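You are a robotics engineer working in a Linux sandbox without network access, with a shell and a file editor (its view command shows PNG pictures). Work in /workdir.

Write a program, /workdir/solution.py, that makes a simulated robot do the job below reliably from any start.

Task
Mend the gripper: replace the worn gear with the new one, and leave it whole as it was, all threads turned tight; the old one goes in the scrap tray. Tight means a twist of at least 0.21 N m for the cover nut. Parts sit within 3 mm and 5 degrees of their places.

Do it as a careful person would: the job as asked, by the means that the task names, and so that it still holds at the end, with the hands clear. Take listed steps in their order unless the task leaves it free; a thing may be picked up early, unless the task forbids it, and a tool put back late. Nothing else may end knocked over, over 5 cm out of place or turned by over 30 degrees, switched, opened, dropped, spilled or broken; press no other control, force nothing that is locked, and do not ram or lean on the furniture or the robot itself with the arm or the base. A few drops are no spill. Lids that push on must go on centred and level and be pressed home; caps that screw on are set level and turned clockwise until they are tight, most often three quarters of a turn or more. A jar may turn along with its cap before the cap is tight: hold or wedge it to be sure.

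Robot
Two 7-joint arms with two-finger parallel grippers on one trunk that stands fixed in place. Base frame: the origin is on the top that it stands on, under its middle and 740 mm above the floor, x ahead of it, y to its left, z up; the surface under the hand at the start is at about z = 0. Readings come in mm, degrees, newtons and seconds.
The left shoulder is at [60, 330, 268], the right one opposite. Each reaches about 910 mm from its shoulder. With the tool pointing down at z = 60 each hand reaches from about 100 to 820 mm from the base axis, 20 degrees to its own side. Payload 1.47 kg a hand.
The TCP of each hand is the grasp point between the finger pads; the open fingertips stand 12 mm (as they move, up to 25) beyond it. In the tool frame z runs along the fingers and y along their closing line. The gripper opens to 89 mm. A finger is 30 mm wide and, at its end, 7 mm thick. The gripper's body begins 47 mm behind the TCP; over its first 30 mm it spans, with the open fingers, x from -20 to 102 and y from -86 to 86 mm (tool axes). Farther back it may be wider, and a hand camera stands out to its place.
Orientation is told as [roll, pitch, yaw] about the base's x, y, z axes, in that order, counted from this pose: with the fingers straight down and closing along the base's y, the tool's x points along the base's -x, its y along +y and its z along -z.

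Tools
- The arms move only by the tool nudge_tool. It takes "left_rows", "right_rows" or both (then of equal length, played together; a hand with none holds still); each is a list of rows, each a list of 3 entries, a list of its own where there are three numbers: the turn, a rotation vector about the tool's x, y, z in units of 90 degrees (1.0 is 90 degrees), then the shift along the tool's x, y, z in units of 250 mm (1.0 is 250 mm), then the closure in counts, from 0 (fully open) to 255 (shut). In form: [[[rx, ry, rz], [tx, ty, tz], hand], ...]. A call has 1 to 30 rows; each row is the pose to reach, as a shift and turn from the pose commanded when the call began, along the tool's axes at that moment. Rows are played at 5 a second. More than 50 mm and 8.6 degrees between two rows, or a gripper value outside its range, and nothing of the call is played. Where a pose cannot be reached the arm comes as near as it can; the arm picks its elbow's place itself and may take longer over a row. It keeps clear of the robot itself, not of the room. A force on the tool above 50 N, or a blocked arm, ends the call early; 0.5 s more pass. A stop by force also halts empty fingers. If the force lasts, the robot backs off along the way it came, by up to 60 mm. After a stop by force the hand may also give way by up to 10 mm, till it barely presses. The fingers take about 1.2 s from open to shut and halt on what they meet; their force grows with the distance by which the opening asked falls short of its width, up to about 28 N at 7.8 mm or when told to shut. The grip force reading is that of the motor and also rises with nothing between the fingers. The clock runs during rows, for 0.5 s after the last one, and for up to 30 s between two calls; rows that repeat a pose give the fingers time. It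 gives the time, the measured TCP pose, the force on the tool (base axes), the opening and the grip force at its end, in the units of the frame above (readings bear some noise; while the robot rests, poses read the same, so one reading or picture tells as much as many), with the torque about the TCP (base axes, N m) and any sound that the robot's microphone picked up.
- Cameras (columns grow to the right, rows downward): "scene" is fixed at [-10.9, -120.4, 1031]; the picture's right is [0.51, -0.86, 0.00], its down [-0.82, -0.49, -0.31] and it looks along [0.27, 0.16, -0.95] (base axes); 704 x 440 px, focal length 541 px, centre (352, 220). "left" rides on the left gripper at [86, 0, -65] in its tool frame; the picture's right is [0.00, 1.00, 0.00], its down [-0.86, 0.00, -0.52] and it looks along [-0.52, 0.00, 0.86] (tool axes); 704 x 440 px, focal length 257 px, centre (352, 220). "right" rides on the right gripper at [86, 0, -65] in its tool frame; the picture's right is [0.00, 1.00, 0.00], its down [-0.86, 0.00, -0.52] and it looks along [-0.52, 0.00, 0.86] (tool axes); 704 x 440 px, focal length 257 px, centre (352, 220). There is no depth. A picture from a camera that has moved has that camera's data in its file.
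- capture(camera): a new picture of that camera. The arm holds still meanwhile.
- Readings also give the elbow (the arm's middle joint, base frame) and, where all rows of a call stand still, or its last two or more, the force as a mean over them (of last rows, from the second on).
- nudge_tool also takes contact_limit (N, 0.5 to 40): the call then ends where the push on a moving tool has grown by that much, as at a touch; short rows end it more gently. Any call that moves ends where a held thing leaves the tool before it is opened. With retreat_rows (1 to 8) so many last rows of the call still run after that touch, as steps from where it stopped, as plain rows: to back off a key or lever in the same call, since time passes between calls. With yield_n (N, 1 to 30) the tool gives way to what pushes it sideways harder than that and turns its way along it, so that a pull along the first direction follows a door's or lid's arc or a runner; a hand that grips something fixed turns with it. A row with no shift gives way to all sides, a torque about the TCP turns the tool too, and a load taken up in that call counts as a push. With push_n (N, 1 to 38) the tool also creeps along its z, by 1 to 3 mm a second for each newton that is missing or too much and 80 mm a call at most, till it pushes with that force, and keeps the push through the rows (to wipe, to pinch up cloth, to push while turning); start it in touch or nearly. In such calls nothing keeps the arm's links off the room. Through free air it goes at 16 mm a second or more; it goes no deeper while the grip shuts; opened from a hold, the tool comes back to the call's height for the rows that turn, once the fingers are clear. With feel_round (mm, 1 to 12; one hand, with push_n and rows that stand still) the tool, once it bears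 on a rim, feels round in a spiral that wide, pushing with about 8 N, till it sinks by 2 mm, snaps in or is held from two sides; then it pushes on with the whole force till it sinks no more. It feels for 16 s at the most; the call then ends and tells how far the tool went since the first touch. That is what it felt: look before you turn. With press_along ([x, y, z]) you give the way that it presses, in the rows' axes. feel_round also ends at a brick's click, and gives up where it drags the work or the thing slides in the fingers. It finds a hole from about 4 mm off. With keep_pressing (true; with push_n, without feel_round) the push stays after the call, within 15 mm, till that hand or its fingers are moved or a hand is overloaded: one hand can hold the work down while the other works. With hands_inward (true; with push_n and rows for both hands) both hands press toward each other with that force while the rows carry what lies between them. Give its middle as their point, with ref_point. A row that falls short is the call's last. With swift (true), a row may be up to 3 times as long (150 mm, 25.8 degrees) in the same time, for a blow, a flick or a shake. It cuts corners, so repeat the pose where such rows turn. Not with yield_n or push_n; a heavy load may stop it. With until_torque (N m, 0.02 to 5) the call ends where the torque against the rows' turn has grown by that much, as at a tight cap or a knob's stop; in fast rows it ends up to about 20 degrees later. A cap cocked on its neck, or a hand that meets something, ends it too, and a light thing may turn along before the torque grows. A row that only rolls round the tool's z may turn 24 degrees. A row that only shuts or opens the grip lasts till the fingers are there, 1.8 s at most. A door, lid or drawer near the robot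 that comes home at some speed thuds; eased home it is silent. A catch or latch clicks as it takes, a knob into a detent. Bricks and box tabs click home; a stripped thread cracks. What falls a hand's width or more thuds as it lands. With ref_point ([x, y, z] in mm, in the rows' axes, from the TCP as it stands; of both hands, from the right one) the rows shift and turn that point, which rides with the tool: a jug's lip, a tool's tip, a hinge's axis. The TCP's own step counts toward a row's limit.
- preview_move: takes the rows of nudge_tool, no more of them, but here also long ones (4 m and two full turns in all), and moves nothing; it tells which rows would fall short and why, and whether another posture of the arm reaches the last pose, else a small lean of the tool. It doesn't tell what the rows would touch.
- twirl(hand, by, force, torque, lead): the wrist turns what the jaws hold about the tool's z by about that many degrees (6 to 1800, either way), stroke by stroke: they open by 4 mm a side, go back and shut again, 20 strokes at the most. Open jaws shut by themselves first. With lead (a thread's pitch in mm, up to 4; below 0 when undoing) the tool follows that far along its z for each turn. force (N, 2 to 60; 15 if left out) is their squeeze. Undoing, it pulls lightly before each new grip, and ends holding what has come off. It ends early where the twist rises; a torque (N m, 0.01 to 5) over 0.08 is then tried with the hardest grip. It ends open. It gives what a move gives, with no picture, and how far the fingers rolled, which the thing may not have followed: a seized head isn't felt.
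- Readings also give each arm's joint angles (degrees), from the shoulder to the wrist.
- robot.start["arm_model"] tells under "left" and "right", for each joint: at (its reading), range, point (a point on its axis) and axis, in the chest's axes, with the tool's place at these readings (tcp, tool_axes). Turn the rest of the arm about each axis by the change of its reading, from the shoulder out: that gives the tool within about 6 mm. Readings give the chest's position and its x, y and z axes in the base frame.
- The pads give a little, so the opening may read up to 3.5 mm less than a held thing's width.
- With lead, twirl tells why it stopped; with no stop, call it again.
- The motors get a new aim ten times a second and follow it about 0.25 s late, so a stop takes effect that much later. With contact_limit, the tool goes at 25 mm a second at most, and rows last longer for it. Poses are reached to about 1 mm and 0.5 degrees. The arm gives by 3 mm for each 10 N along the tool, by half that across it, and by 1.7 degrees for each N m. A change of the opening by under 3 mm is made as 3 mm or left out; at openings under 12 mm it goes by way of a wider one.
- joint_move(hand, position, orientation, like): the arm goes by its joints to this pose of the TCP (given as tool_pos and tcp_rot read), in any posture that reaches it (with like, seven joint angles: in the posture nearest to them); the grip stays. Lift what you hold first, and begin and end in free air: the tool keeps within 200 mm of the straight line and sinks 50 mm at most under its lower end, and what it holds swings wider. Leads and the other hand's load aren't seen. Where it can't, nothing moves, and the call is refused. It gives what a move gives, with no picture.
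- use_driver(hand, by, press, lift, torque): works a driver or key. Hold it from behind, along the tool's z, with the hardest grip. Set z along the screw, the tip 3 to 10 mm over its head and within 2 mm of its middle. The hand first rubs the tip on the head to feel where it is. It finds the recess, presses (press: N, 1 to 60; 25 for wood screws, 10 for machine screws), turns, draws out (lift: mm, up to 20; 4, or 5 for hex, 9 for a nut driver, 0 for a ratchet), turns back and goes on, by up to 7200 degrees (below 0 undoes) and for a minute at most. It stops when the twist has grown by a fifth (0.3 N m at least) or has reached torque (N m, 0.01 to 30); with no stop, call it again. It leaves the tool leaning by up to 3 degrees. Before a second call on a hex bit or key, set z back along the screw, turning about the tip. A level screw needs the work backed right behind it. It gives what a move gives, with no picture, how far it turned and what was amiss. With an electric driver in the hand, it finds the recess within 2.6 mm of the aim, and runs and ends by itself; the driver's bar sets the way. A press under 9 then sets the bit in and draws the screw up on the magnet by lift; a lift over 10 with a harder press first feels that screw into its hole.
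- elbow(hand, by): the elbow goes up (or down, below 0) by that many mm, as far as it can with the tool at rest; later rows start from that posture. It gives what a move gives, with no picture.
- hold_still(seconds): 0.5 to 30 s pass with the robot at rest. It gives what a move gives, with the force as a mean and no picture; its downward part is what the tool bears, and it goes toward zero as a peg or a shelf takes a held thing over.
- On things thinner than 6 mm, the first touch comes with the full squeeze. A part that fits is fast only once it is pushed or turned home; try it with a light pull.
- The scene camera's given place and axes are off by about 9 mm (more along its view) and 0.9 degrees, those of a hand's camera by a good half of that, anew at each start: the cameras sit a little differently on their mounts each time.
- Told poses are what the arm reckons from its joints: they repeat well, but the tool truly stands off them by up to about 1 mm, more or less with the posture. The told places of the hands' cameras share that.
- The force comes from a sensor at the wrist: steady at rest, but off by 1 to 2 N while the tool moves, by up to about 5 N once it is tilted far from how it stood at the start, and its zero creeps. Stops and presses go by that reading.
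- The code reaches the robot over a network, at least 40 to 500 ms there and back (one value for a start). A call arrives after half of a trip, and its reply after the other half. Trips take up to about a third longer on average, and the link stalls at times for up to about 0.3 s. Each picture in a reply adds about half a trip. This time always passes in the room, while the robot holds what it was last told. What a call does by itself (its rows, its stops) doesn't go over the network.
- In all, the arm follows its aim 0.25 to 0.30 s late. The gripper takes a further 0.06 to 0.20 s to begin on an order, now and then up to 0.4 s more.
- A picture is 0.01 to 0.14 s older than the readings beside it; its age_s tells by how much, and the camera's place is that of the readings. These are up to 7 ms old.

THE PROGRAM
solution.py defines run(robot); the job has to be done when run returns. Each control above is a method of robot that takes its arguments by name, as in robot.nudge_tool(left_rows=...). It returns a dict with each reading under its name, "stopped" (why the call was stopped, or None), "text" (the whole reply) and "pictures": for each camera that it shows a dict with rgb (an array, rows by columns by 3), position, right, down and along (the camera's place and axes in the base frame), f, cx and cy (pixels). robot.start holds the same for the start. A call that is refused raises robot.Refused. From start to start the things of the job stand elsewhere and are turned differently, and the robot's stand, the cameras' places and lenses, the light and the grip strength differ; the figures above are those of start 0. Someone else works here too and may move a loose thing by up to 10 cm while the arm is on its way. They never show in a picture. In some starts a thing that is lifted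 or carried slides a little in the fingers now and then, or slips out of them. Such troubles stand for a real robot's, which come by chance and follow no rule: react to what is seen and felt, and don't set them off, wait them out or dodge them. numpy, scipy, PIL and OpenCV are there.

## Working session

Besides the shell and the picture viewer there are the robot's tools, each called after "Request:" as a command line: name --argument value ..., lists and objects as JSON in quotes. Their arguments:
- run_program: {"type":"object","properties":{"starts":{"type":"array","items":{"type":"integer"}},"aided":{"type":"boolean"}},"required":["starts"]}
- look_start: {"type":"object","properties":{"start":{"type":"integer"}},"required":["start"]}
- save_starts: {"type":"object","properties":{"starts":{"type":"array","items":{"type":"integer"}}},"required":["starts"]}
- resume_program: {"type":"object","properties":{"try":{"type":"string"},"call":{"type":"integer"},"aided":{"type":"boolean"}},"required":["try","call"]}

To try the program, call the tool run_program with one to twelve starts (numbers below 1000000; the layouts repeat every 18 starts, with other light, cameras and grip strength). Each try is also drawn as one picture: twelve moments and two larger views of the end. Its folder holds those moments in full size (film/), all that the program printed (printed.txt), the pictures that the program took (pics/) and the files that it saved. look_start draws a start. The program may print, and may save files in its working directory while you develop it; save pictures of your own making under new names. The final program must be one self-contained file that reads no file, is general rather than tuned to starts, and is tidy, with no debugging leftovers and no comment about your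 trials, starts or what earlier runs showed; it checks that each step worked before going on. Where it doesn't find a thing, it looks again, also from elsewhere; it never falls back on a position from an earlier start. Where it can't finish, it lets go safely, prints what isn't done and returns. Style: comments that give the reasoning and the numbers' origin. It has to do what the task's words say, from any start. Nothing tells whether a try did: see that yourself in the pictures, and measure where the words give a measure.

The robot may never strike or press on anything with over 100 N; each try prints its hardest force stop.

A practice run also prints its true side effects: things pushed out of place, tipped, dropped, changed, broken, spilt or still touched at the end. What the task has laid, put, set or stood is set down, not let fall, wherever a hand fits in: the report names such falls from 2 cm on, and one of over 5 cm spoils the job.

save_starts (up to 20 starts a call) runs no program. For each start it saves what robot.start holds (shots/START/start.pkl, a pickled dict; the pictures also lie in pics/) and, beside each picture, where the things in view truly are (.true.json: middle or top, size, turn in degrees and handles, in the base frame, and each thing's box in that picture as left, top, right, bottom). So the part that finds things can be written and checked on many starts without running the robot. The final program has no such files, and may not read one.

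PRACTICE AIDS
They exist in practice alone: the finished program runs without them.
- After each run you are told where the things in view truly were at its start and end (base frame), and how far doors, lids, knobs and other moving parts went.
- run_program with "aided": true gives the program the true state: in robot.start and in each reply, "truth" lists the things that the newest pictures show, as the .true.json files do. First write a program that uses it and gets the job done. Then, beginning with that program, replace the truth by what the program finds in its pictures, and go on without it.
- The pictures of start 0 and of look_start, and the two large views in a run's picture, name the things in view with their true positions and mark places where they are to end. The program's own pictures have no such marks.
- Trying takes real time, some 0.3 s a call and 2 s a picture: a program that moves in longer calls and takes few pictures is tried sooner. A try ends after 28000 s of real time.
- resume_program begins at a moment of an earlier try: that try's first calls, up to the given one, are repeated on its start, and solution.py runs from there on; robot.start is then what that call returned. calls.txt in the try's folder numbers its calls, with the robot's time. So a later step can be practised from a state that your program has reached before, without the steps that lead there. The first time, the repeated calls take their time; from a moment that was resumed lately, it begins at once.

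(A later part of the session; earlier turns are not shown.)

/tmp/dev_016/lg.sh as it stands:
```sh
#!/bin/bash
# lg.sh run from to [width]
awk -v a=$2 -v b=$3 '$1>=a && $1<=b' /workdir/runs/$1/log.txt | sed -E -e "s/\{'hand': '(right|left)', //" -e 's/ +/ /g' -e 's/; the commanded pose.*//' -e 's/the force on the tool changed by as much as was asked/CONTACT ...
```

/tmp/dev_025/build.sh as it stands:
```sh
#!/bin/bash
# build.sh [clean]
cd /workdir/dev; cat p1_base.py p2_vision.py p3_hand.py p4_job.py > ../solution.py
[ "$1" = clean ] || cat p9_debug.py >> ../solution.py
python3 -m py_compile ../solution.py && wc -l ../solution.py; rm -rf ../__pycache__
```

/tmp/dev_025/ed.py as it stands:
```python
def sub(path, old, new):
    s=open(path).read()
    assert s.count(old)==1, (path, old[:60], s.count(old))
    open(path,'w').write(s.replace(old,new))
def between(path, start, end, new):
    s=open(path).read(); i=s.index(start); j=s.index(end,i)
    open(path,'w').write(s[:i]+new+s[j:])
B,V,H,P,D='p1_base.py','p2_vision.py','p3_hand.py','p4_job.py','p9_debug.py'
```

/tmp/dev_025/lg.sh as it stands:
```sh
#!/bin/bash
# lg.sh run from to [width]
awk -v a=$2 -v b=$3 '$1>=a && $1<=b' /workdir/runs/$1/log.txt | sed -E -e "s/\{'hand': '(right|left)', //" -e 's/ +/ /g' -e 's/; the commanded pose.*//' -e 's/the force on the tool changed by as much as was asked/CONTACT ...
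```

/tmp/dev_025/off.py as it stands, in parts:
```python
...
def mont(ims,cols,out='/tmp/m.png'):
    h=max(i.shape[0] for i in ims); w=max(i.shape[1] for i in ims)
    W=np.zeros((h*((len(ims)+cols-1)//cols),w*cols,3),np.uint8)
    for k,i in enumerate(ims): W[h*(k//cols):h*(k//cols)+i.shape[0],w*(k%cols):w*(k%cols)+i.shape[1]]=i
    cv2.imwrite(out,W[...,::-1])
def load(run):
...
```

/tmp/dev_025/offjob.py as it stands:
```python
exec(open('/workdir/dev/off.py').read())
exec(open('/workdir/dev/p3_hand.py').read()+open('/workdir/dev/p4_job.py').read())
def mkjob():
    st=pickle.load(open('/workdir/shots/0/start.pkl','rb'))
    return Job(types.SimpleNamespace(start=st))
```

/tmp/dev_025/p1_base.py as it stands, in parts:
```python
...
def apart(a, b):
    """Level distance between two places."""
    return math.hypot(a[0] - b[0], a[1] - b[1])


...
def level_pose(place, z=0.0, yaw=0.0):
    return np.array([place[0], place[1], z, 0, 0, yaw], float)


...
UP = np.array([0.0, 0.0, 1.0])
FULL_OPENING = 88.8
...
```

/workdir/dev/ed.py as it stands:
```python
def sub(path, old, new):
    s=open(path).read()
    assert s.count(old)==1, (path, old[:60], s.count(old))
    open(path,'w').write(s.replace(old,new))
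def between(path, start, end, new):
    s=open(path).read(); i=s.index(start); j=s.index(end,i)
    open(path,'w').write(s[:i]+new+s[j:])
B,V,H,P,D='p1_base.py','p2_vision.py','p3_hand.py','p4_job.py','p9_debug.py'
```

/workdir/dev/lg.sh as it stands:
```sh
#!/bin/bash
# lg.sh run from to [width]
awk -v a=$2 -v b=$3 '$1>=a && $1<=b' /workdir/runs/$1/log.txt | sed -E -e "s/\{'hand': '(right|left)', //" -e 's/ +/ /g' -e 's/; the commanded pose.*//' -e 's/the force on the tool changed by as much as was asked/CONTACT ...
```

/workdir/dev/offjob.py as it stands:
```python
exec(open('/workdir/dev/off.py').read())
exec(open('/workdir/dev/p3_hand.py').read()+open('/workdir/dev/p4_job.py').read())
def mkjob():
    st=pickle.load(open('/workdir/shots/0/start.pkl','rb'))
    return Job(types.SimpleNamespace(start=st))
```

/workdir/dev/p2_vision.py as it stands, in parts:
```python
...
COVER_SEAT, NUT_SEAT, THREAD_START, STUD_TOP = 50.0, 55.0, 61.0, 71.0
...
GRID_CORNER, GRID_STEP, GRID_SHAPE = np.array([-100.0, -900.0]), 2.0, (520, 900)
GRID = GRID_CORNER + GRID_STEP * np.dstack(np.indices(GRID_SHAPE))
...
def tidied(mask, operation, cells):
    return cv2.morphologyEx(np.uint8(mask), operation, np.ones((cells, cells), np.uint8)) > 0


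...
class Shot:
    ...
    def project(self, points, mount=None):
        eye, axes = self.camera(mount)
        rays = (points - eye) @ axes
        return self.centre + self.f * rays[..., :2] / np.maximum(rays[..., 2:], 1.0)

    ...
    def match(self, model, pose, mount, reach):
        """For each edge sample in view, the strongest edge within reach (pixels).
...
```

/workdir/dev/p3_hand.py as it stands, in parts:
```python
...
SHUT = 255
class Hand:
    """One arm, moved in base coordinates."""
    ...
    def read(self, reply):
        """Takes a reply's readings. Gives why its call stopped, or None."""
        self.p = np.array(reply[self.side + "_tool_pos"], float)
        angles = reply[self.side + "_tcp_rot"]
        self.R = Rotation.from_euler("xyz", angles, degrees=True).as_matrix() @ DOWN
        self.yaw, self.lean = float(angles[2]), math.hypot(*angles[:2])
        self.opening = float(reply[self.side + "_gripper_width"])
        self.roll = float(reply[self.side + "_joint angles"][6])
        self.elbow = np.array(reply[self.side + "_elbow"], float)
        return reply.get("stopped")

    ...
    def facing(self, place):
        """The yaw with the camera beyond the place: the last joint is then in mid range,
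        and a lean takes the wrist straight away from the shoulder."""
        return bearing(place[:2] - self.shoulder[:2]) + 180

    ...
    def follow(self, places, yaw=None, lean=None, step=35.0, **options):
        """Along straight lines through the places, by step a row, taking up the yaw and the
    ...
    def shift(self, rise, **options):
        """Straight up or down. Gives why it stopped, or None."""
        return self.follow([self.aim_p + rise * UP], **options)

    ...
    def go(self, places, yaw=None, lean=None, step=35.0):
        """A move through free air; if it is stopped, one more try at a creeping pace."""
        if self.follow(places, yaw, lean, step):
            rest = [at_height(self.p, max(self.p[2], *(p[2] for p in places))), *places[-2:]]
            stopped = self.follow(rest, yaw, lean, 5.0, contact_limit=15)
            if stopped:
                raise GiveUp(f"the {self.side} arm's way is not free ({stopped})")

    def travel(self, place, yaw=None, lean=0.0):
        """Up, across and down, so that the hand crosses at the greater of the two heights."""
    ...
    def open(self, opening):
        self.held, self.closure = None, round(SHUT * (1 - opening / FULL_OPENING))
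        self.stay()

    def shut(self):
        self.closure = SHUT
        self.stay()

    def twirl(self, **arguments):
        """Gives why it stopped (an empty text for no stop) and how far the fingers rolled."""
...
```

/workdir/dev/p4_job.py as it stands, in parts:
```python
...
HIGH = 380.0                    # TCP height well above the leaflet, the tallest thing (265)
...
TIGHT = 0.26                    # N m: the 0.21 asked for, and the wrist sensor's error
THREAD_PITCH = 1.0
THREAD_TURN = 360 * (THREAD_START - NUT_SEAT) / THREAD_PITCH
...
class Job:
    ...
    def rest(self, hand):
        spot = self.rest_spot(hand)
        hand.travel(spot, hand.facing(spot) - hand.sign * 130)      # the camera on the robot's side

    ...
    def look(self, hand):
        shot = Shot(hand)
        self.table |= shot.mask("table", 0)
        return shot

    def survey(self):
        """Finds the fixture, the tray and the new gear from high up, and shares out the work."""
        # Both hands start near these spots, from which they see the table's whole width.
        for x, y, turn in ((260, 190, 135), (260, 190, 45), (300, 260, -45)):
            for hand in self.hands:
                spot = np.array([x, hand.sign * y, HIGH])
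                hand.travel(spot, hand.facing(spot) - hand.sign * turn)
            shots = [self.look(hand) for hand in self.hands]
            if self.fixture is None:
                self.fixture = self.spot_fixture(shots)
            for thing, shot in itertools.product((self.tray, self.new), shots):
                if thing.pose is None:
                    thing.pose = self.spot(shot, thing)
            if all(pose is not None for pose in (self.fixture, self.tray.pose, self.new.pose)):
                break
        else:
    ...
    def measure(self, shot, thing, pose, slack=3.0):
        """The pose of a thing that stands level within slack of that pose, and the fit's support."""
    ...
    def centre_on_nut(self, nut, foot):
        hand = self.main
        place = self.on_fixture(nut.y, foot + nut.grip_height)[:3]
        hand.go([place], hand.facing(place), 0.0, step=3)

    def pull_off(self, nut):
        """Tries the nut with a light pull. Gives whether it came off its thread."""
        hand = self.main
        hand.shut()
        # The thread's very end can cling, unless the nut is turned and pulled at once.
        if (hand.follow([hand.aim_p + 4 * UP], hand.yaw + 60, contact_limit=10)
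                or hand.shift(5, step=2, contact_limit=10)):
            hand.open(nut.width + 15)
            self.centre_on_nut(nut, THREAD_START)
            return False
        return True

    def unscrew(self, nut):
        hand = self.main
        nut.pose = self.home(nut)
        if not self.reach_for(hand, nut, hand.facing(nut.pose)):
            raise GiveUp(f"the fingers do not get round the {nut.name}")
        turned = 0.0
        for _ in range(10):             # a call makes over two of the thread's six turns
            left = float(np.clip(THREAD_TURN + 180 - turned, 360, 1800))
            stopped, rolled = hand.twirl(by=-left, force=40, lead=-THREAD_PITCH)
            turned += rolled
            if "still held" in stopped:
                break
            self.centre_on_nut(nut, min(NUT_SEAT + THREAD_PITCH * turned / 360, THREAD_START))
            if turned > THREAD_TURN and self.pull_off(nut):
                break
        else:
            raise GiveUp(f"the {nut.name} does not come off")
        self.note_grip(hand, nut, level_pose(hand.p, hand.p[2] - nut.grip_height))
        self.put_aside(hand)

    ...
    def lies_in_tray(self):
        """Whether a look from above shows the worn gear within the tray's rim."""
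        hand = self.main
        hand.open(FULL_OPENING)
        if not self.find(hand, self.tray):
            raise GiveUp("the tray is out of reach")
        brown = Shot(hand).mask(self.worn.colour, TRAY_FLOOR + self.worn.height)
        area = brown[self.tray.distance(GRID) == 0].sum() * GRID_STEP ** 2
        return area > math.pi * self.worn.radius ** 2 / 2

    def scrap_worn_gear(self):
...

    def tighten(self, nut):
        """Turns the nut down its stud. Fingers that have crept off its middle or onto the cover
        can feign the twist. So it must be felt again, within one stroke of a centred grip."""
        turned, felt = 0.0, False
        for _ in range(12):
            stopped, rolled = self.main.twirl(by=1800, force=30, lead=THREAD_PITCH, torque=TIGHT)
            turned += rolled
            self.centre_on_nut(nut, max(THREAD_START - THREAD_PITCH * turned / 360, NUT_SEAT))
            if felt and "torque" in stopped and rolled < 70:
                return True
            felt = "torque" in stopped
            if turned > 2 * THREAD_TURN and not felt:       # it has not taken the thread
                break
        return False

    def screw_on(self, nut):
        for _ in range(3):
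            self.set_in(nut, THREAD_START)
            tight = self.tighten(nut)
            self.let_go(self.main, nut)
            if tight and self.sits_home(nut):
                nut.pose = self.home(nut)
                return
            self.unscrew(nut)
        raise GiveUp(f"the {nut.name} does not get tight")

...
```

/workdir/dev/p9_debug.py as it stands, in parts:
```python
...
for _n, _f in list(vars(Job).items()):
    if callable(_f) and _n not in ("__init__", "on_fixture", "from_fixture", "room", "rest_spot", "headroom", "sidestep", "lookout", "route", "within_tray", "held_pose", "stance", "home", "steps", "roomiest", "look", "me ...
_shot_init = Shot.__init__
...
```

View /tmp/m.png

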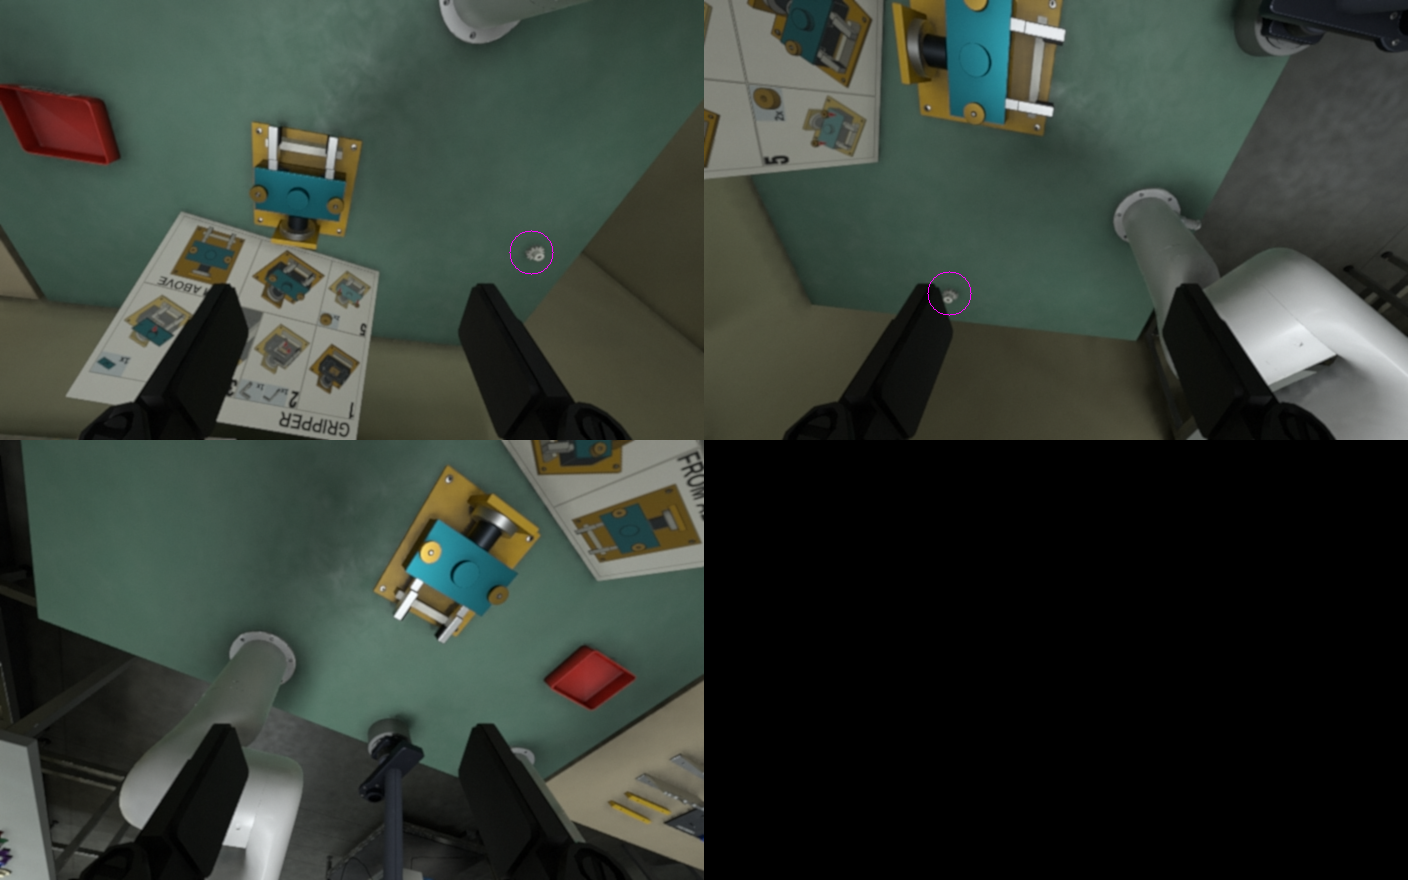

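```bash
cd /workdir; cat > /tmp/a.py <<'EOF'
exec(open('/workdir/dev/offjob.py').read())
import re
J=mkjob()
true_pos={}
def sizes(s,P):
    mask=np.uint8(tidied(s.mask('grey',8),cv2.MORPH_CLOSE,3)); out=[]
    for c in cv2.findContours(mask,cv2.RETR_EXTERNAL,cv2.CHAIN_APPROX_SIMPLE)[0]:
        corners=GRID_CORNER+GRID_STEP*cv2.boxPoints(cv2.minAreaRect(c))[:,::-1]
        if apart(corners.mean(0),P)<30:
            sides=sorted(np.diff(corners[:3],axis=0),key=np.linalg.norm)
            if np.linalg.norm(sides[0])>10: out.append((np.linalg.norm(sides,axis=1).round(),level_pose(corners.mean(0))))
    return out
L={0:(202,304),1:(153,227),2:(285,369),3:(361,267),4:(322,532),5:(333,354),6:(265,478),7:(244,457),8:(272,245),9:(256,338),10:(365,341),11:(201,129),12:(397,278),13:(218,417),14:(268,311),15:(253,401),16:(446,615),17:(208,364)}
for f in sorted(glob.glob('/workdir/runs/0[23]*_start*/rec.pkl')):
    run=f.split('/')[-2]
    if run[:3] not in ('022','025','026','029','033'): continue
    n=int(run.split('start')[1]); 
    if n%18 not in (16,4,6,7,13): continue
    S=load(run); s=S[0]; s.hand.table_tint=None
    res=[]
    for sz,pose in sizes(s,L[n%18]):
        p,sup=J.measure(s,J.new,pose); p2,sup2=J.measure(s,J.new,pose,6)
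        res.append(f"{sz} off {apart(pose,L[n%18]):.0f} sup {sup:.2f} ({apart(p,L[n%18]):.0f}) wide {sup2:.2f} ({apart(p2,L[n%18]):.0f})")
    print(run,n%18,res)
EOF
python3 /tmp/a.py; dev/lg.sh 033_start73 100 107 210 | grep -v nudge; dev/lg.sh 033_start66 172 190 330 | grep -v "  fit (" | cut -c1-300
```

```text
022_start22 4 ['[30. 40.] off 6 sup 0.86 (4) wide 0.86 (4)']
022_start24 6 ['[34. 35.] off 4 sup 0.88 (4) wide 0.88 (4)']
022_start25 7 ['[31. 32.] off 11 sup 0.84 (11) wide 0.84 (11)']
025_start31 13 ['[32. 34.] off 7 sup 0.96 (7) wide 0.96 (7)']
025_start34 16 ['[34. 47.] off 13 sup 0.58 (9) wide 0.58 (9)']
025_start40 4 ['[32. 40.] off 6 sup 0.78 (6) wide 0.78 (6)']
026_start42 6 ['[32. 36.] off 2 sup 0.90 (1) wide 0.90 (1)']
026_start43 7 ['[32. 36.] off 8 sup 0.90 (8) wide 0.90 (8)']
026_start49 13 ['[32. 34.] off 8 sup 0.85 (7) wide 0.85 (7)']
029_start52 16 ['[36. 42.] off 8 sup 0.57 (10) wide 0.64 (10)']
029_start58 4 ['[34. 37.] off 6 sup 0.84 (5) wide 0.84 (5)']
029_start60 6 ['[34. 37.] off 10 sup 0.92 (10) wide 0.92 (10)']
029_start61 7 ['[33. 33.] off 8 sup 0.90 (8) wide 0.90 (8)']
033_start67 13 ['[33. 34.] off 12 sup 0.96 (11) wide 0.96 (11)']
033_start70 16 ['[33. 49.] off 13 sup 0.48 (9) wide 0.52 (9)']
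 100 604.9 < lower 0.40
 100 604.9 > let_go (right,worn gear) 
 102 608.5 > lies_in_tray () 
 103 610.5 > find (right,scrap tray) 
 105 611.6 > spot (shot105,scrap tray) 
 105 611.6 fit (shot105) ['TRAY'] [ 561.45 -370.37 0. 0. 0. 45.14] d [3.95 0.13 0. 0. 0. 0.14] sup 0.87 
 105 611.6 < spot [ 561.45 -370.37 0. 0. 0. 45.14]
 105 611.6 < find True
 106 611.6 < lies_in_tray False
 106 611.6 > pick (worn gear) 
 106 611.6 > find (right,worn gear) 
 172 708.7 > sits_in_hand (shot172) 
 172 708.7 fit (shot172) ['NUT'] [374.68 56.64 83.39 -0.87 -0.28 93.9 ] d [-0.73 -0.61 -0.31 -1.27 -0.47 0. ] sup 0.65 
 172 708.7 < sits_in_hand True
 172 708.7 fit (shot172) ['PLATE'] [375.09 119.79 0.02 0. 0. 0.06] d [-0.08 0.12 0. 0. 0. 0.07] sup 1.00 
 173 710.3 . nudge r 3r {'contact_limit': 5} p [375.2, 57.9, 107.5] [-0.3, 0.2, -129.3] w 27.9 g 20.8 F [0.1, 0.6, -0.6] Tz 0.0 e 525 q [2, 23, 52, 119, -24, 49, 17] 
 174 711.4 . nudge r 2r {'contact_limit': 5} p [375.1, 57.0, 104.6] [-0.3, 0.1, -129.3] w 27.9 g 21.0 F [0.4, 0.7, -0.5] Tz 0.0 e 525 q [2, 23, 52, 119, -24, 48, 17] 
 175 712.5 . nudge r 2r {'contact_limit': 5} p [375.4, 57.9, 101.7] [0.1, -0.2, -128.8] w 27.9 g 21.4 F [0.1, 0.7, -0.4] Tz 0.0 e 523 q [3, 24, 51, 119, -25, 49, 17] 
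 175 712.5 > lower (right,61.02) 
 176 713.8 . nudge r 10r {'contact_limit': 3.5} p [375.4, 57.7, 100.2] [0.0, -0.3, -128.8] w 27.9 g 20.5 F [-0.2, 0.6, 0.1] Tz 0.0 e 522 q [3, 24, 51, 119, -25, 49, 17] stop@3: CONTACT
 176 713.8 < lower 10.68
 177 716.7 . nudge r 2r {'push_n': 6, 'feel_round': 3} p [374.6, 57.2, 88.5] [0.0, -0.2, -128.8] w 27.9 g 20.8 F [0.4, 0.6, 0.7] Tz -0.02 e 519 q [4, 25, 50, 120, -26, 47, 18] the right tool went since the first touch: [-0.8, -0.5, -11.4] | stop@2: it sank and bears again, or is held from two sides
 177 716.7 < insert True
 177 716.7 > tighten (first nut) 
 178 781.5 . twirl r 0r 'by': 1800, 'force': 30, 'lead': 1.0, 'torque': 0.26} p [375.2, 57.8, 84.7] [0.4, -0.1, 80.9] w 42.9 g 0.1 F [-0.1, 0.6, 0.2] Tz 0.0 e 532 q [46, 17, 5, 120, -2, 42, 151] fingers rolled: 1050.0 | strokes: 7
 178 781.5 > centre_on_nut (first nut,58.08) 
 179 786.9 . nudge r 23r p [375.0, 57.4, 86.8] [0.2, -0.1, -128.8] w 42.9 g 0.1 F [0.3, 0.6, 0.3] Tz 0.0 e 531 q [26, 19, 26, 120, -12, 44, 8] 
 180 851.8 . twirl r 0r 'by': 1800, 'force': 30, 'lead': 1.0, 'torque': 0.26} p [375.2, 57.6, 84.6] [0.6, -0.2, 70.8] w 42.3 g 0.1 F [0.3, 0.5, 0.3] Tz 0.0 e 533 q [51, 17, 0, 121, 1, 42, 159] fingers rolled: 1060.0 | strokes: 7
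 180 851.8 > centre_on_nut (first nut,55.14) 
 181 857.3 . nudge r 24r p [374.8, 58.4, 83.6] [0.3, -0.3, -129.1] w 42.0 g 0.1 F [0.4, 0.4, 0.2] Tz 0.0 e 530 q [29, 19, 23, 120, -11, 43, 8] 
 182 893.6 . twirl r 0r 'by': 1800, 'force': 30, 'lead': 1.0, 'torque': 0.26} p [375.4, 57.9, 82.2] [0.0, 0.0, -135.6] w 41.1 g 0.0 F [0.2, 0.6, 0.1] Tz 0.0 e 531 q [38, 18, 14, 121, -6, 42, 11] fingers rolled: 164.0 | strokes: 6 | stopped: the twist at the wrist rose to the torque asked for
 182 893.6 > centre_on_nut (first nut,55.00) 
 183 894.7 . nudge r 2r p [375.3, 57.9, 83.4] [0.0, 0.0, -129.1] w 41.1 g 0.1 F [0.0, 0.5, 0.2] Tz 0.0 e 532 q [36, 18, 15, 121, -7, 42, 5] 
 184 964.4 . twirl r 0r 'by': 1800, 'force': 30, 'lead': 1.0, 'torque': 0.26} p [375.4, 56.7, 81.1] [0.2, -0.5, -66.5] w 42.0 g 0.1 F [-0.2, 0.9, 0.0] Tz 0.0 e 528 q [24, 20, 28, 121, -14, 43, -52] fingers rolled: 444.0 | strokes: 8 | stopped: the twist at the wrist rose to the torque asked for
 184 964.4 > centre_on_nut (first nut,55.00) 
 185 967.3 . nudge r 11r p [375.8, 57.1, 83.7] [0.0, -0.1, -129.2] w 42.0 g 0.1 F [-0.1, 0.9, 0.2] Tz 0.0 e 531 q [32, 18, 19, 120, -9, 43, 6] 
 186 1033.1 . twirl r 0r 'by': 1800, 'force': 30, 'lead': 1.0, 'torque': 0.26} p [375.0, 56.2, 80.6] [-0.1, -0.5, 72.9] w 42.0 g 0.0 F [0.0, 1.1, 0.3] Tz 0.0 e 533 q [53, 17, -2, 122, 1, 41, 157] fingers rolled: 881.0 | strokes: 7
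 186 1033.1 > centre_on_nut (first nut,55.00) 
 187 1038.6 . nudge r 24r p [375.1, 57.8, 82.9] [-0.1, -0.2, -129.2] w 42.0 g 0.0 F [-0.1, 1.0, 0.1] Tz 0.0 e 530 q [31, 18, 21, 120, -10, 43, 7] 
 188 1113.1 . twirl r 0r 'by': 1800, 'force': 30, 'lead': 1.0, 'torque': 0.26} p [375.7, 57.7, 80.1] [0.0, -0.7, 161.5] w 42.0 g 0.1 F [-0.3, 0.7, 0.5] Tz 0.0 e 531 q [40, 18, 11, 120, -4, 42, 72] fingers rolled: 759.0 | strokes: 8
 188 1113.1 > centre_on_nut (first nut,55.00) 
 189 1116.2 . nudge r 12r p [374.9, 57.3, 83.6] [0.0, 0.3, -128.9] w 42.0 g 0.1 F [-0.3, 0.9, 0.3] Tz -0.01 e 531 q [30, 18, 22, 121, -10, 42, 7] 
 189 1116.2 < tighten False
 189 1116.2 > let_go (right,first nut) 
 190 1117.5 . nudge r 2r p [374.9, 57.4, 83.5] [0.0, 0.3, -129.0] w 48.0 g 0.0 F [-0.2, 0.7, 0.4] Tz -0.01 e 531 q [30, 18, 22, 121, -10, 42, 7] 
```

```bash
cd /workdir; dev/lg.sh 033_start66 196 208 250 | grep -v "  fit (" | sed 's/ e [0-9]* q \[[^]]*\]//' | cut -c1-200; cat > /tmp/a.py <<'EOF'
exec(open('/workdir/dev/offjob.py').read())
S=[s for s in load('033_start73') if 'lies_in_tray' in s.r['ctx'] and 'find' not in s.r['ctx']]
ims=[]
for s in S[:3]:
    P=np.array([563,-371,12.]); x,y=s.project(P).round().astype(int)
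    log=np.log(cv2.GaussianBlur(s.rgb,(0,0),0.8)+6); a=log[...,1]-log[...,0]-s.hand.table_tint[0]; b=log[...,1]-log[...,2]-s.hand.table_tint[1]
    print(s.r['n'],s.p,s.hand.table_tint,s.mask('brass',12)[np.linalg.norm(GRID-P[:2],axis=2)<40].sum()*4, 'a',a[y+12,x-20:x+21:8].round(2),'b',b[y+12,x-20:x+21:8].round(2),s.rgb[y+12,x])
    ims.append(s.raw[60:380,150:550])
mont(ims,3,'/tmp/m.png')
for f in sorted(glob.glob('/workdir/runs/0[23]*_start*/rec.pkl')):
    run=f.split('/')[-2]
    if run[:3] not in ('026','029','033'): continue
    for s in load(run):
        if 'lies_in_tray' in s.r['ctx'] and 'find' not in s.r['ctx']:
            t=s.r['poses']['scrap tray']; print(int(s.mask('brass',12)[np.linalg.norm(GRID-t[:2],axis=2)<50].sum()*4),end=' ')
EOF
python3 /tmp/a.py
```

```text
 196 1202.3 . nudge r 25r p [375.5, 57.8, 85.9] [-0.2, -0.1, -102.1] w 42.0 g 0.1 F [-0.4, 0.7, 0.3] Tz 0.0 
 197 1204.0 . nudge r 5r p [375.0, 57.8, 85.2] [0.1, 0.0, -129.0] w 42.0 g 0.1 F [-0.4, 0.7, 0.4] Tz 0.0 
 198 1271.7 . twirl r 0r 'by': -1429.0, 'force': 40, 'lead': -1.0} p [374.9, 57.5, 87.4] [-0.2, -0.6, 61.2] w 42.0 g 0.1 F [-0.6, 1.0, 0.6] Tz 0.0 fingers rolled: -910.0 | strokes: 6
 198 1271.7 > centre_on_nut (first nut,60.06) 
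 199 1277.4 . nudge r 25r p [374.6, 57.9, 88.9] [0.1, -0.2, -101.7] w 42.0 g 0.1 F [-0.7, 0.9, 0.4] Tz 0.0 
 200 1279.1 . nudge r 5r p [375.3, 57.3, 88.2] [-0.2, 0.1, -129.0] w 42.0 g 0.0 F [-0.5, 1.0, 0.2] Tz 0.0 
 201 1318.0 . twirl r 0r 'by': -519.0, 'force': 40, 'lead': -1.0} p [375.3, 58.0, 89.8] [-0.3, 0.0, 30.0] w 42.0 g 0.1 F [-0.5, 1.0, 0.5] Tz 0.0 fingers rolled: -519.0 | strokes: 4
 201 1318.0 > centre_on_nut (first nut,61.00) 
 202 1323.5 . nudge r 24r p [375.0, 57.7, 89.1] [0.0, 0.0, -129.0] w 42.0 g 0.1 F [-0.6, 0.7, 0.6] Tz 0.0 
 202 1323.5 > pull_off (first nut) 
 203 1325.2 . nudge r 2r p [375.0, 57.6, 89.2] [0.0, 0.0, -129.0] w 27.6 g 20.5 F [-0.6, 1.0, 0.7] Tz 0.0 
 204 1327.9 . nudge r 10r {'contact_limit': 10} p [375.3, 57.4, 89.4] [0.1, 0.1, -68.6] w 27.6 g 20.9 F [2.5, 4.9, -6.9] Tz -0.02 
 205 1329.4 . nudge r 4r {'contact_limit': 10} p [375.3, 57.0, 92.8] [0.0, 0.1, -68.7] w 27.6 g 20.4 F [3.2, 3.7, -11.2] Tz -0.04 
 205 1329.4 < pull_off True
 205 1329.4 > put_aside (right) 
 205 1329.4 > lift_out (right) 
 206 1330.8 . nudge r 8r {'contact_limit': 15} p [375.0, 57.6, 109.5] [0.1, 0.1, -68.8] w 0.0 g 16.9 F [-0.4, 1.2, 0.6] Tz 0.0 stop@5: the held thing left the tool
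 206 1330.8 ! lift_out Dropped()
 206 1330.8 > retrieve (right) 
 207 1331.9 . nudge r 2r p [374.9, 57.2, 114.7] [0.0, 0.1, -68.9] w 0.0 g 17.0 F [-0.6, 1.0, 0.2] Tz -0.01 
 207 1331.9 > salvage (right,first nut) 
 208 1334.4 . nudge r 2r p [374.9, 57.2, 115.2] [0.0, 0.1, -68.9] w 88.5 g 0.1 F [-0.6, 1.1, 0.5] Tz 0.0 
 208 1334.4 > hunt (right,first nut) 
106 [ 562.1 -369.9  114.7] (np.float32(0.2602048), np.float32(0.1297121)) 448 a [-0.78 -0.51 -0.55 -0.54 -0.51 -0.81] b [ 0.06  0.27 -0.01 -0.02  0.3  -0.02] [1.21 0.01 0.7 ]
125 [ 561.1 -370.7  114.6] (np.float32(0.2602048), np.float32(0.1297121)) 436 a [-0.73 -0.52 -0.51 -0.71 -0.79 -0.8 ] b [ 0.13  0.3   0.4   0.18 -0.09 -0.08] [48.77 37.99 21.15]
145 [ 561.3 -370.4  115.5] (np.float32(0.2602048), np.float32(0.1297121)) 420 a [-0.97 -0.77 -0.48 -0.49 -0.56 -0.8 ] b [-0.07  0.06  0.3   0.36  0.26 -0.09] [13.66 10.56  2.75]
664 732 724 704 780 736 0 704 628 720 688 700 708 824 728 668 816 672 736 712 8 772 776 688 728 816 712 700 768 664 792 852 736 448 436 420 412 388 416 600 860 
```

View /tmp/m.png

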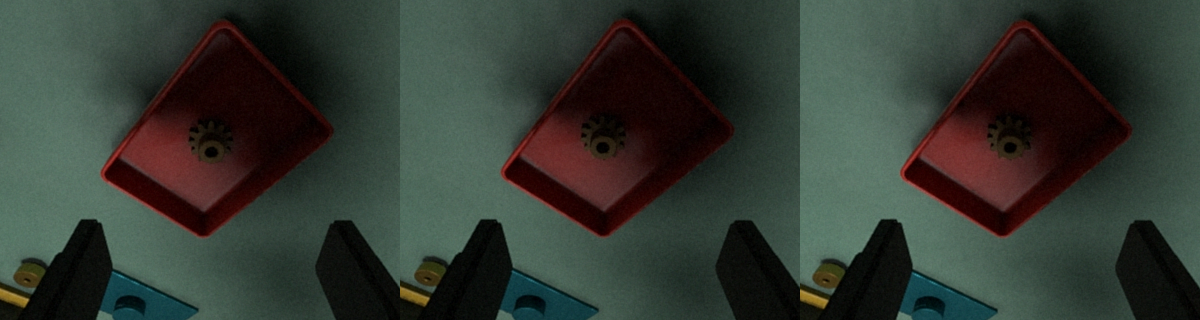

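```bash
cd /workdir; cat dev/p1_base.py dev/p2_vision.py dev/p3_hand.py > solution.py; cat >> solution.py <<'EOF'

def run(robot):
    h = Hand.__new__(Hand); h.robot, h.side, h.sign, h.shoulder, h.held = robot, "right", -1, np.array([60., -330, 268]), None
    h.read(robot.start); h.aim_p, h.aim_R = h.p, h.R; h.closure = round(SHUT * (1 - 42 / FULL_OPENING))
    place = np.array([375.2, 57.8, 83.3])
    def nut():
        r = robot.capture(camera="right")
        return [t["yaw"] for t in r["truth"] if t["name"] == "cover nut" and abs(t["centre"][0] - 375) < 20]
    print(nut())
    for torque in (0.22, 0.24, 0.26):
        out = []
        for k in range(7):
            h.go([place], h.facing(place), 0.0, step=3)
            stopped, rolled = h.twirl(by=120, force=30, lead=1.0, torque=torque)
            out.append(f"{rolled:.0f}{'T' if 'torque' in stopped else stopped}")
        print(torque, out, nut())
    h.go([place], h.facing(place), 0.0, step=3)
    h.shut(); out = []
    for k in range(24):
        r = robot.nudge_tool(right_rows=[[[0, 0, 3 / 90], [0, 0, 0], 255]] * 2)
        out.append(f"{r['right_wrist_torque'][2]:.2f}")
    print(" ".join(out), nut())
    h.open(45)
EOF
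```

```text
(no output)
```

Request:
resume_program --try "033_start66" --call 183 --aided true

```text
start 66: the program ran to its end; ended at 1271 s after 74 calls; force stops 0; side effects: none; picture: runs/034_start66/film.png
truly, at the start (base frame, mm): short jaw middle [316.0, 102.0, 46.0], turned -90.0 degrees; long jaw middle [337.0, 137.0, 46.0], turned -90.0 degrees; new gear middle [397.0, 278.0, 11.0], turned 144.0 degrees; gripper cover middle [375.0, 120.0, 60.0], turned -90.0 degrees; cover nut middle [375.0, 182.0, 63.0], turned -90.0 degrees; cover nut middle [375.0, 58.0, 63.0], turned -90.0 degrees; grip scrap top [335.0, -260.0, 4.0], turned -90.0 degrees; gripper leaflet middle [590.0, 6.0, 133.0], turned -110.0 degrees; scrap tray middle [335.0, -260.0, 15.0], turned -90.0 degrees
truly, at the end (base frame, mm): short jaw middle [316.0, 102.0, 46.0], turned -90.0 degrees; long jaw middle [337.0, 137.0, 46.0], turned -90.0 degrees; new gear middle [375.0, 120.0, 50.0], turned 150.0 degrees; gripper cover middle [375.0, 119.0, 60.0], turned -90.0 degrees; cover nut middle [276.0, 260.0, 8.0], turned -164.0 degrees; cover nut middle [375.0, 58.0, 62.0], turned -33.0 degrees; gripper leaflet middle [590.0, 6.0, 133.0], turned -110.0 degrees; scrap tray middle [335.0, -260.0, 15.0], turned -90.0 degrees
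[-26.0]
0.22 ['1T', '120', '1T', '1T', '1T', '1T', '1T'] [-28.0]
0.24 ['120', '10T', '120', '10T', '120', '10T', '10T'] [-30.0]
0.26 ['10T', '120', '120', '120', '11T', '10T', '10T'] [-32.0]
0.04 -0.03 0.07 0.32 0.33 0.20 0.09 0.19 0.13 0.10 0.05 0.05 0.06 -0.04 -0.02 0.10 0.28 0.19 0.22 0.23 0.20 0.10 0.05 0.10 [-33.0]
```

```bash
cd /workdir/dev; cat > /tmp/e.py <<'EOF'
exec(open('ed.py').read())
sub(H,'''        self.roll = float(''','''        self.pull = -float(reply[self.side + "_contact_force"][2])
        self.roll = float(''')
between(P,'    def pull_off(self, nut):','    def unscrew(self, nut):','''    def pull_off(self, nut):
        """Tries the nut with a light pull. Gives whether it came off its thread."""
        hand = self.main
        hand.shut()
        unloaded = hand.pull
        # The thread's very end can cling, unless the nut is turned and pulled at once.
        stopped = (hand.follow([hand.aim_p + 4 * UP], hand.yaw + 60, contact_limit=8)
                   or hand.shift(5, step=2, contact_limit=8))
        if not stopped and hand.pull - unloaded < 4:        # it weighs 0.7 N; the pads slide from 11 N on
            return True
        hand.open(nut.width + 15)
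        self.centre_on_nut(nut, THREAD_START)
        return False

''')
between(P,'    def tighten(self, nut):','    def screw_on(self, nut):','''    def tighten(self, nut):
        """Turns the nut down its stud. Gives whether the wrist has felt the twist twice.
        Over many strokes the fingers may creep off its middle, which feigns a twist; so the
        end is turned in single strokes, each centred anew. A weak grip slips in half of them."""
        turned, felt, stroke = 0.0, 0, 120.0
        for _ in range(30):
            by = stroke if felt else float(np.clip(THREAD_TURN - turned, stroke, 1800))
            stopped, rolled = self.main.twirl(by=by, force=30, lead=THREAD_PITCH, torque=TIGHT)
            turned += rolled
            felt += "torque" in stopped
            self.centre_on_nut(nut, max(THREAD_START - THREAD_PITCH * turned / 360, NUT_SEAT))
            if felt == 2:
                return True
        return False

''')
sub(P,"        return area > math.pi * self.worn.radius ** 2 / 2\n","        return area > 150               # of its 800 mm2, half may be lost in the hand's shadow\n")
between(P,'    def survey(self):','            shots = [self.look(hand) for hand in self.hands]','''    def overviews(self):
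        """Takes both hands from one wide view to the next, and gives the pictures of each."""
        # The hands start near these spots, from which they see the table's whole width.
        for x, y, turn in ((260, 190, 135), (260, 190, 45), (300, 260, -45)):
            for hand in self.hands:
                spot = np.array([x, hand.sign * y, HIGH])
                hand.travel(spot, hand.facing(spot) - hand.sign * turn)
            yield [self.look(hand) for hand in self.hands]
            if self.fixture is not None:        # its outer ends show better from the places of rest
                for hand in self.hands:
                    self.rest(hand)
                yield [self.look(hand) for hand in self.hands]

    def survey(self):
        """Finds the fixture, the tray and the new gear from high up, and shares out the work."""
        for shots in self.overviews():
''')
sub(P,'''        for shots in self.overviews():
            shots = [self.look(hand) for hand in self.hands]
''','''        for shots in self.overviews():
''')
sub(D,'''"__init__", "on_fixture",''','''"__init__", "overviews", "on_fixture",''')
EOF
python3 /tmp/e.py; ./build.sh; sed -n '/def overviews/,/def margin/p' p4_job.py;  awk 'length>120{print FILENAME": "FNR": "length}' p[1-4]*.py
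```

```text
1451 ../solution.py
    def overviews(self):
        """Takes both hands from one wide view to the next, and gives the pictures of each."""
        # The hands start near these spots, from which they see the table's whole width.
        for x, y, turn in ((260, 190, 135), (260, 190, 45), (300, 260, -45)):
            for hand in self.hands:
                spot = np.array([x, hand.sign * y, HIGH])
                hand.travel(spot, hand.facing(spot) - hand.sign * turn)
            yield [self.look(hand) for hand in self.hands]
            if self.fixture is not None:        # its outer ends show better from the places of rest
                for hand in self.hands:
                    self.rest(hand)
                yield [self.look(hand) for hand in self.hands]

    def survey(self):
        """Finds the fixture, the tray and the new gear from high up, and shares out the work."""
        for shots in self.overviews():
            if self.fixture is None:
                self.fixture = self.spot_fixture(shots)
            for thing, shot in itertools.product((self.tray, self.new), shots):
                if thing.pose is None:
                    thing.pose = self.spot(shot, thing)
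            if all(pose is not None for pose in (self.fixture, self.tray.pose, self.new.pose)):
                break
        else:
            raise GiveUp("the gripper, the tray or the new gear is not to be seen")

        def margin(hand):
```

Request:
run_program --starts '[66,70,73,55]'

```text
start 66: the program ran to its end; ended at 1172 s after 234 calls; force stops 0; side effects: none; picture: runs/035_start66/film.png
truly, at the start (base frame, mm): short jaw middle [316.0, 102.0, 46.0], turned -90.0 degrees; long jaw middle [337.0, 137.0, 46.0], turned -90.0 degrees; new gear middle [397.0, 278.0, 11.0], turned 144.0 degrees; gripper cover middle [375.0, 120.0, 60.0], turned -90.0 degrees; cover nut middle [375.0, 182.0, 63.0], turned -90.0 degrees; cover nut middle [375.0, 58.0, 63.0], turned -90.0 degrees; grip scrap top [335.0, -260.0, 4.0], turned -90.0 degrees; gripper leaflet middle [590.0, 6.0, 133.0], turned -110.0 degrees; scrap tray middle [335.0, -260.0, 15.0], turned -90.0 degrees
truly, at the end (base frame, mm): short jaw middle [316.0, 102.0, 46.0], turned -90.0 degrees; long jaw middle [337.0, 137.0, 46.0], turned -90.0 degrees; new gear middle [375.0, 120.0, 50.0], turned 150.0 degrees; gripper cover middle [375.0, 119.0, 60.0], turned -90.0 degrees; cover nut middle [375.0, 182.0, 62.0], turned -58.0 degrees; cover nut middle [375.0, 58.0, 62.0], turned -27.0 degrees; gripper leaflet middle [590.0, 6.0, 133.0], turned -110.0 degrees
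calls 234 t 1172.1

start 70: the program ran to its end; ended at 1210 s after 240 calls; force stops 0; side effects: none; picture: runs/035_start70/film.png
truly, at the start (base frame, mm): short jaw middle [316.0, 102.0, 46.0], turned -90.0 degrees; long jaw middle [337.0, 137.0, 46.0], turned -90.0 degrees; new gear middle [446.0, 615.0, 11.0], turned -159.0 degrees; gripper cover middle [375.0, 120.0, 60.0], turned -90.0 degrees; cover nut middle [375.0, 182.0, 63.0], turned -90.0 degrees; cover nut middle [375.0, 58.0, 63.0], turned -90.0 degrees; grip scrap top [335.0, -260.0, 4.0], turned -90.0 degrees; gripper leaflet middle [609.0, 77.0, 133.0], turned -102.0 degrees; scrap tray middle [335.0, -260.0, 15.0], turned -90.0 degrees
truly, at the end (base frame, mm): short jaw middle [316.0, 102.0, 46.0], turned -90.0 degrees; long jaw middle [337.0, 137.0, 46.0], turned -90.0 degrees; new gear middle [375.0, 120.0, 50.0], turned -119.0 degrees; gripper cover middle [375.0, 120.0, 60.0], turned -90.0 degrees; cover nut middle [375.0, 182.0, 62.0], turned 32.0 degrees; cover nut middle [375.0, 58.0, 62.0], turned -30.0 degrees; worn gear middle [335.0, -260.0, 15.0], turned -130.0 degrees; grip scrap top [335.0, -260.0, 4.0], turned -90.0 degrees; gripper leaflet middle [609.0, 77.0, 133.0], turned -102.0 degrees
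calls 240 t 1210.0

start 73: the program ran to its end; ended at 1111 s after 208 calls; force stops 0; side effects: none; picture: runs/035_start73/film.png
truly, at the start (base frame, mm): short jaw middle [292.0, -128.0, 46.0], turned -45.0 degrees; long jaw middle [282.0, -89.0, 46.0], turned -45.0 degrees; new gear middle [153.0, 227.0, 11.0], turned 8.0 degrees; gripper cover middle [322.0, -74.0, 60.0], turned -45.0 degrees; cover nut middle [278.0, -30.0, 63.0], turned -45.0 degrees; cover nut middle [366.0, -118.0, 63.0], turned -45.0 degrees; grip scrap top [562.0, -371.0, 4.0], turned -45.0 degrees; scrap tray middle [562.0, -371.0, 15.0], turned -45.0 degrees; gripper leaflet middle [566.0, 13.0, 133.0], turned -58.0 degrees
truly, at the end (base frame, mm): short jaw middle [292.0, -128.0, 46.0], turned -45.0 degrees; long jaw middle [282.0, -89.0, 46.0], turned -45.0 degrees; new gear middle [322.0, -74.0, 50.0], turned -76.0 degrees; gripper cover middle [322.0, -74.0, 60.0], turned -45.0 degrees; cover nut middle [278.0, -30.0, 62.0], turned -34.0 degrees; cover nut middle [366.0, -118.0, 62.0], turned 26.0 degrees; worn gear middle [562.0, -370.0, 15.0], turned -93.0 degrees; grip scrap top [562.0, -371.0, 4.0], turned -45.0 degrees; gripper leaflet middle [566.0, 13.0, 133.0], turned -58.0 degrees
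calls 208 t 1110.7

start 55: the program ran to its end; ended at 1173 s after 209 calls; force stops 0; side effects: none; picture: runs/035_start55/film.png
truly, at the start (base frame, mm): short jaw middle [292.0, -128.0, 46.0], turned -45.0 degrees; long jaw middle [282.0, -89.0, 46.0], turned -45.0 degrees; new gear middle [153.0, 227.0, 11.0], turned 8.0 degrees; gripper cover middle [322.0, -74.0, 60.0], turned -45.0 degrees; cover nut middle [278.0, -30.0, 63.0], turned -45.0 degrees; cover nut middle [366.0, -118.0, 63.0], turned -45.0 degrees; grip scrap top [562.0, -371.0, 4.0], turned -45.0 degrees; gripper leaflet middle [566.0, 13.0, 133.0], turned -58.0 degrees; scrap tray middle [562.0, -371.0, 15.0], turned -45.0 degrees
truly, at the end (base frame, mm): short jaw middle [292.0, -128.0, 46.0], turned -45.0 degrees; long jaw middle [282.0, -89.0, 46.0], turned -45.0 degrees; new gear middle [322.0, -75.0, 50.0], turned -47.0 degrees; gripper cover middle [322.0, -74.0, 60.0], turned -45.0 degrees; cover nut middle [278.0, -30.0, 62.0], turned 49.0 degrees; cover nut middle [366.0, -118.0, 62.0], turned 29.0 degrees; worn gear middle [562.0, -371.0, 15.0], turned -94.0 degrees; grip scrap top [562.0, -371.0, 4.0], turned -45.0 degrees; gripper leaflet middle [566.0, 13.0, 133.0], turned -58.0 degrees
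calls 209 t 1173.0
```

```bash
cd /workdir; python3 dev/sum.py 035 | cut -c1-200; grep "GEAR" runs/035_start70/log.txt | head -8 | cut -c1-150; cat > dev/audit.py <<'EOF'
import re,glob,sys,collections,numpy as np
runs=sys.argv[1:]
D=collections.defaultdict(list)
for r in runs:
  for f in sorted(glob.glob(f'/workdir/runs/{r}_start*/log.txt')):
    name=f.split('/')[-2].replace('_start','/'); stack=[]; fits=[]
    L=open(f).read().split('\n')
    cur=None
    for i,l in enumerate(L):
        t=l[11:].strip()
        m=re.match(r'> (spot_fixture|calibrate|spot|sits_in_hand|sits_home|mesh_phase) (.*)',t)
        if m: cur=(m.group(1),m.group(2)); fits=[]
        m=re.match(r"fit \(.*?\) \[(.*?)\] \[(.*?)\] d \[(.*?)\] sup ([\d.]+)",t)
        if m:
            fits.append((float(m.group(4)),m.group(1),np.array(m.group(2).split(),float),np.array(m.group(3).split(),float)))
            if m.group(1)=="'PLATE'" and cur is None: D['plate'].append((fits[-1][0],name))
        m=re.match(r'< (spot_fixture|calibrate|spot|sits_in_hand|sits_home|mesh_phase) (.*)',t)
        if m and cur and fits:
            k=m.group(1); best=max(fits,key=lambda x:x[0])
            if k=='spot': k+=' '+fits[-1][1]+(' survey' if int(l[:4])<12 else ''); best=fits[-1]
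            if k in('sits_in_hand','sits_home'): k+=' '+best[1]+' '+m.group(2).strip()
            if k=='mesh_phase': best=min(fits[-2:],key=lambda x:x[0])
            D[k].append((best[0],name))
            if k.startswith('sits_home'):
                z={"'NUT'":55,"'COVER'":50,"'GEAR'":39}[best[1]]; D['-dz '+k].append((-round(abs(best[2][2]-z),2),name))
            cur=None
for k in sorted(D):
    v=sorted(D[k]); print(f"{k:32s} n={len(v):3d} med {v[len(v)//2][0]:.2f} low:",' '.join(f"{a:.2f}({b})" for a,b in v[:4]))
EOF
python3 dev/audit.py 022 025 026 029 033 035
```

```text
035_start55 g 21.8 -870 -870 -510H -870 -870 -600 1060 1060 120 120 1T 1T 1060 1060 63T 1T
      23:bring_near 69:pull_off
035_start66 g 21.6 -870 -910 -550H -910 -900 -530H 1050 1060 62T 1T 1080 1080 65T 120 10T
      23:bring_near 116:grip=False 118:find=False 118:bring_near
035_start70 g 28.5 -870 -910 -550H -910 -900 -530 1050 1060 62T 1T 1080 1080 10T 21T
      27:bring_near 77:pull_off 124:grip=False 126:find=False 126:bring_near
035_start73 g 28.6 -870 -870 -510H -870 -870 -587 1060 1060 62T 1T 1060 1060 80T 1T
      25:bring_near 70:pull_off
   6    7.2        fit (shot5) ['GEAR'] [618.91 -85.74   0.     0.     0.    67.94] d [-1.59  1.53  0.    0.    0.    3.24] sup 0.31 
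   6    7.2        fit (shot5) ['GEAR'] [487.4  111.7    0.     0.     0.   158.21] d [ 3.4  -3.3   0.    0.    0.    1.64] sup 0.44 
   6    7.2        fit (shot6) ['GEAR'] [ 669.24 -499.57    0.      0.      0.     27.73] d [-0.26 -0.57  0.    0.    0.   -2.27] sup 0.25 
   6    7.2        fit (shot6) ['GEAR'] [485.58 140.88   0.     0.     0.   132.93] d [ 0.47 -1.06  0.    0.    0.   -0.23] sup 0.36 
   6    7.2        fit (shot6) ['GEAR'] [ 152.86 -726.86    0.      0.      0.    -15.42] d [-0.14  0.64  0.    0.    0.   -0.42] sup 0.06 
  10   15.0        fit (shot9) ['GEAR'] [447.51 617.07   0.     0.     0.    81.3 ] d [0.51 0.07 0.   0.   0.   1.3 ] sup 0.77 
  38   78.1            fit (shot38) ['GEAR'] [446.53 615.11   0.     0.     0.    81.51] d [-0.47  0.11  0.    0.    0.    1.51] sup 0.63 
 118  638.7              fit (shot118) ['GEAR'] [341.74 262.19   0.     0.     0.   -13.43] d [-0.26 -0.31  0.    0.    0.    1.57] sup 0.84 
-dz sits_home 'COVER' True       n= 59 med -0.21 low: -1.00(025/40) -0.68(022/26) -0.67(033/75) -0.57(022/21)
-dz sits_home 'GEAR' True        n= 59 med -0.35 low: -1.12(025/31) -1.10(033/64) -1.07(022/27) -0.95(029/62)
-dz sits_home 'NUT' True         n=113 med -0.29 low: -1.18(025/37) -0.89(022/29) -0.89(033/75) -0.85(026/44)
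calibrate                        n=116 med 0.82 low: 0.66(025/37) 0.67(035/73) 0.68(026/42) 0.69(033/73)
mesh_phase                       n=134 med 1.00 low: 0.50(026/44) 0.50(035/73) 0.53(033/73) 0.53(035/73)
plate                            n=237 med 0.97 low: 0.06(026/44) 0.16(033/75) 0.35(022/25) 0.35(025/35)
sits_home 'COVER' True           n= 59 med 0.87 low: 0.77(025/37) 0.78(026/45) 0.78(029/53) 0.78(033/71)
sits_home 'GEAR' True            n= 59 med 0.85 low: 0.59(033/75) 0.67(029/53) 0.70(025/37) 0.70(026/45)
sits_home 'NUT' True             n=113 med 0.82 low: 0.55(033/75) 0.57(022/29) 0.57(025/37) 0.57(033/64)
sits_in_hand 'COVER' False       n=  2 med 0.82 low: 0.16(025/41) 0.82(033/69)
sits_in_hand 'COVER' True        n= 60 med 0.84 low: 0.71(029/55) 0.71(035/73) 0.72(022/23) 0.74(029/53)
sits_in_hand 'GEAR' False        n=  4 med 0.48 low: 0.33(022/22) 0.41(022/22) 0.48(026/50) 0.50(026/46)
sits_in_hand 'GEAR' True         n= 63 med 0.61 low: 0.48(022/22) 0.50(022/20) 0.50(026/48) 0.50(029/62)
sits_in_hand 'NUT' False         n=  1 med 0.53 low: 0.53(029/52)
sits_in_hand 'NUT' True          n=114 med 0.60 low: 0.46(022/18) 0.47(025/30) 0.47(026/44) 0.47(026/50)
spot 'COVER'                     n= 71 med 0.86 low: 0.74(025/37) 0.74(033/75) 0.75(029/58) 0.76(026/49)
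spot 'GEAR'                      n=157 med 0.83 low: 0.56(029/53) 0.60(033/75) 0.61(022/26) 0.61(025/34)
spot 'GEAR' survey               n= 63 med 0.88 low: 0.57(029/52) 0.58(025/34) 0.74(022/29) 0.74(033/64)
spot 'NUT'                       n=126 med 0.93 low: 0.70(029/53) 0.72(025/37) 0.75(025/37) 0.75(033/71)
spot 'TRAY'                      n=158 med 0.83 low: 0.41(029/53) 0.43(033/75) 0.44(033/75) 0.45(022/28)
spot 'TRAY' survey               n= 64 med 0.74 low: 0.42(033/71) 0.45(033/67) 0.46(022/19) 0.48(029/54)
spot_fixture                     n= 64 med 0.82 low: 0.75(022/29) 0.75(025/34) 0.75(033/70) 0.77(025/36)
```

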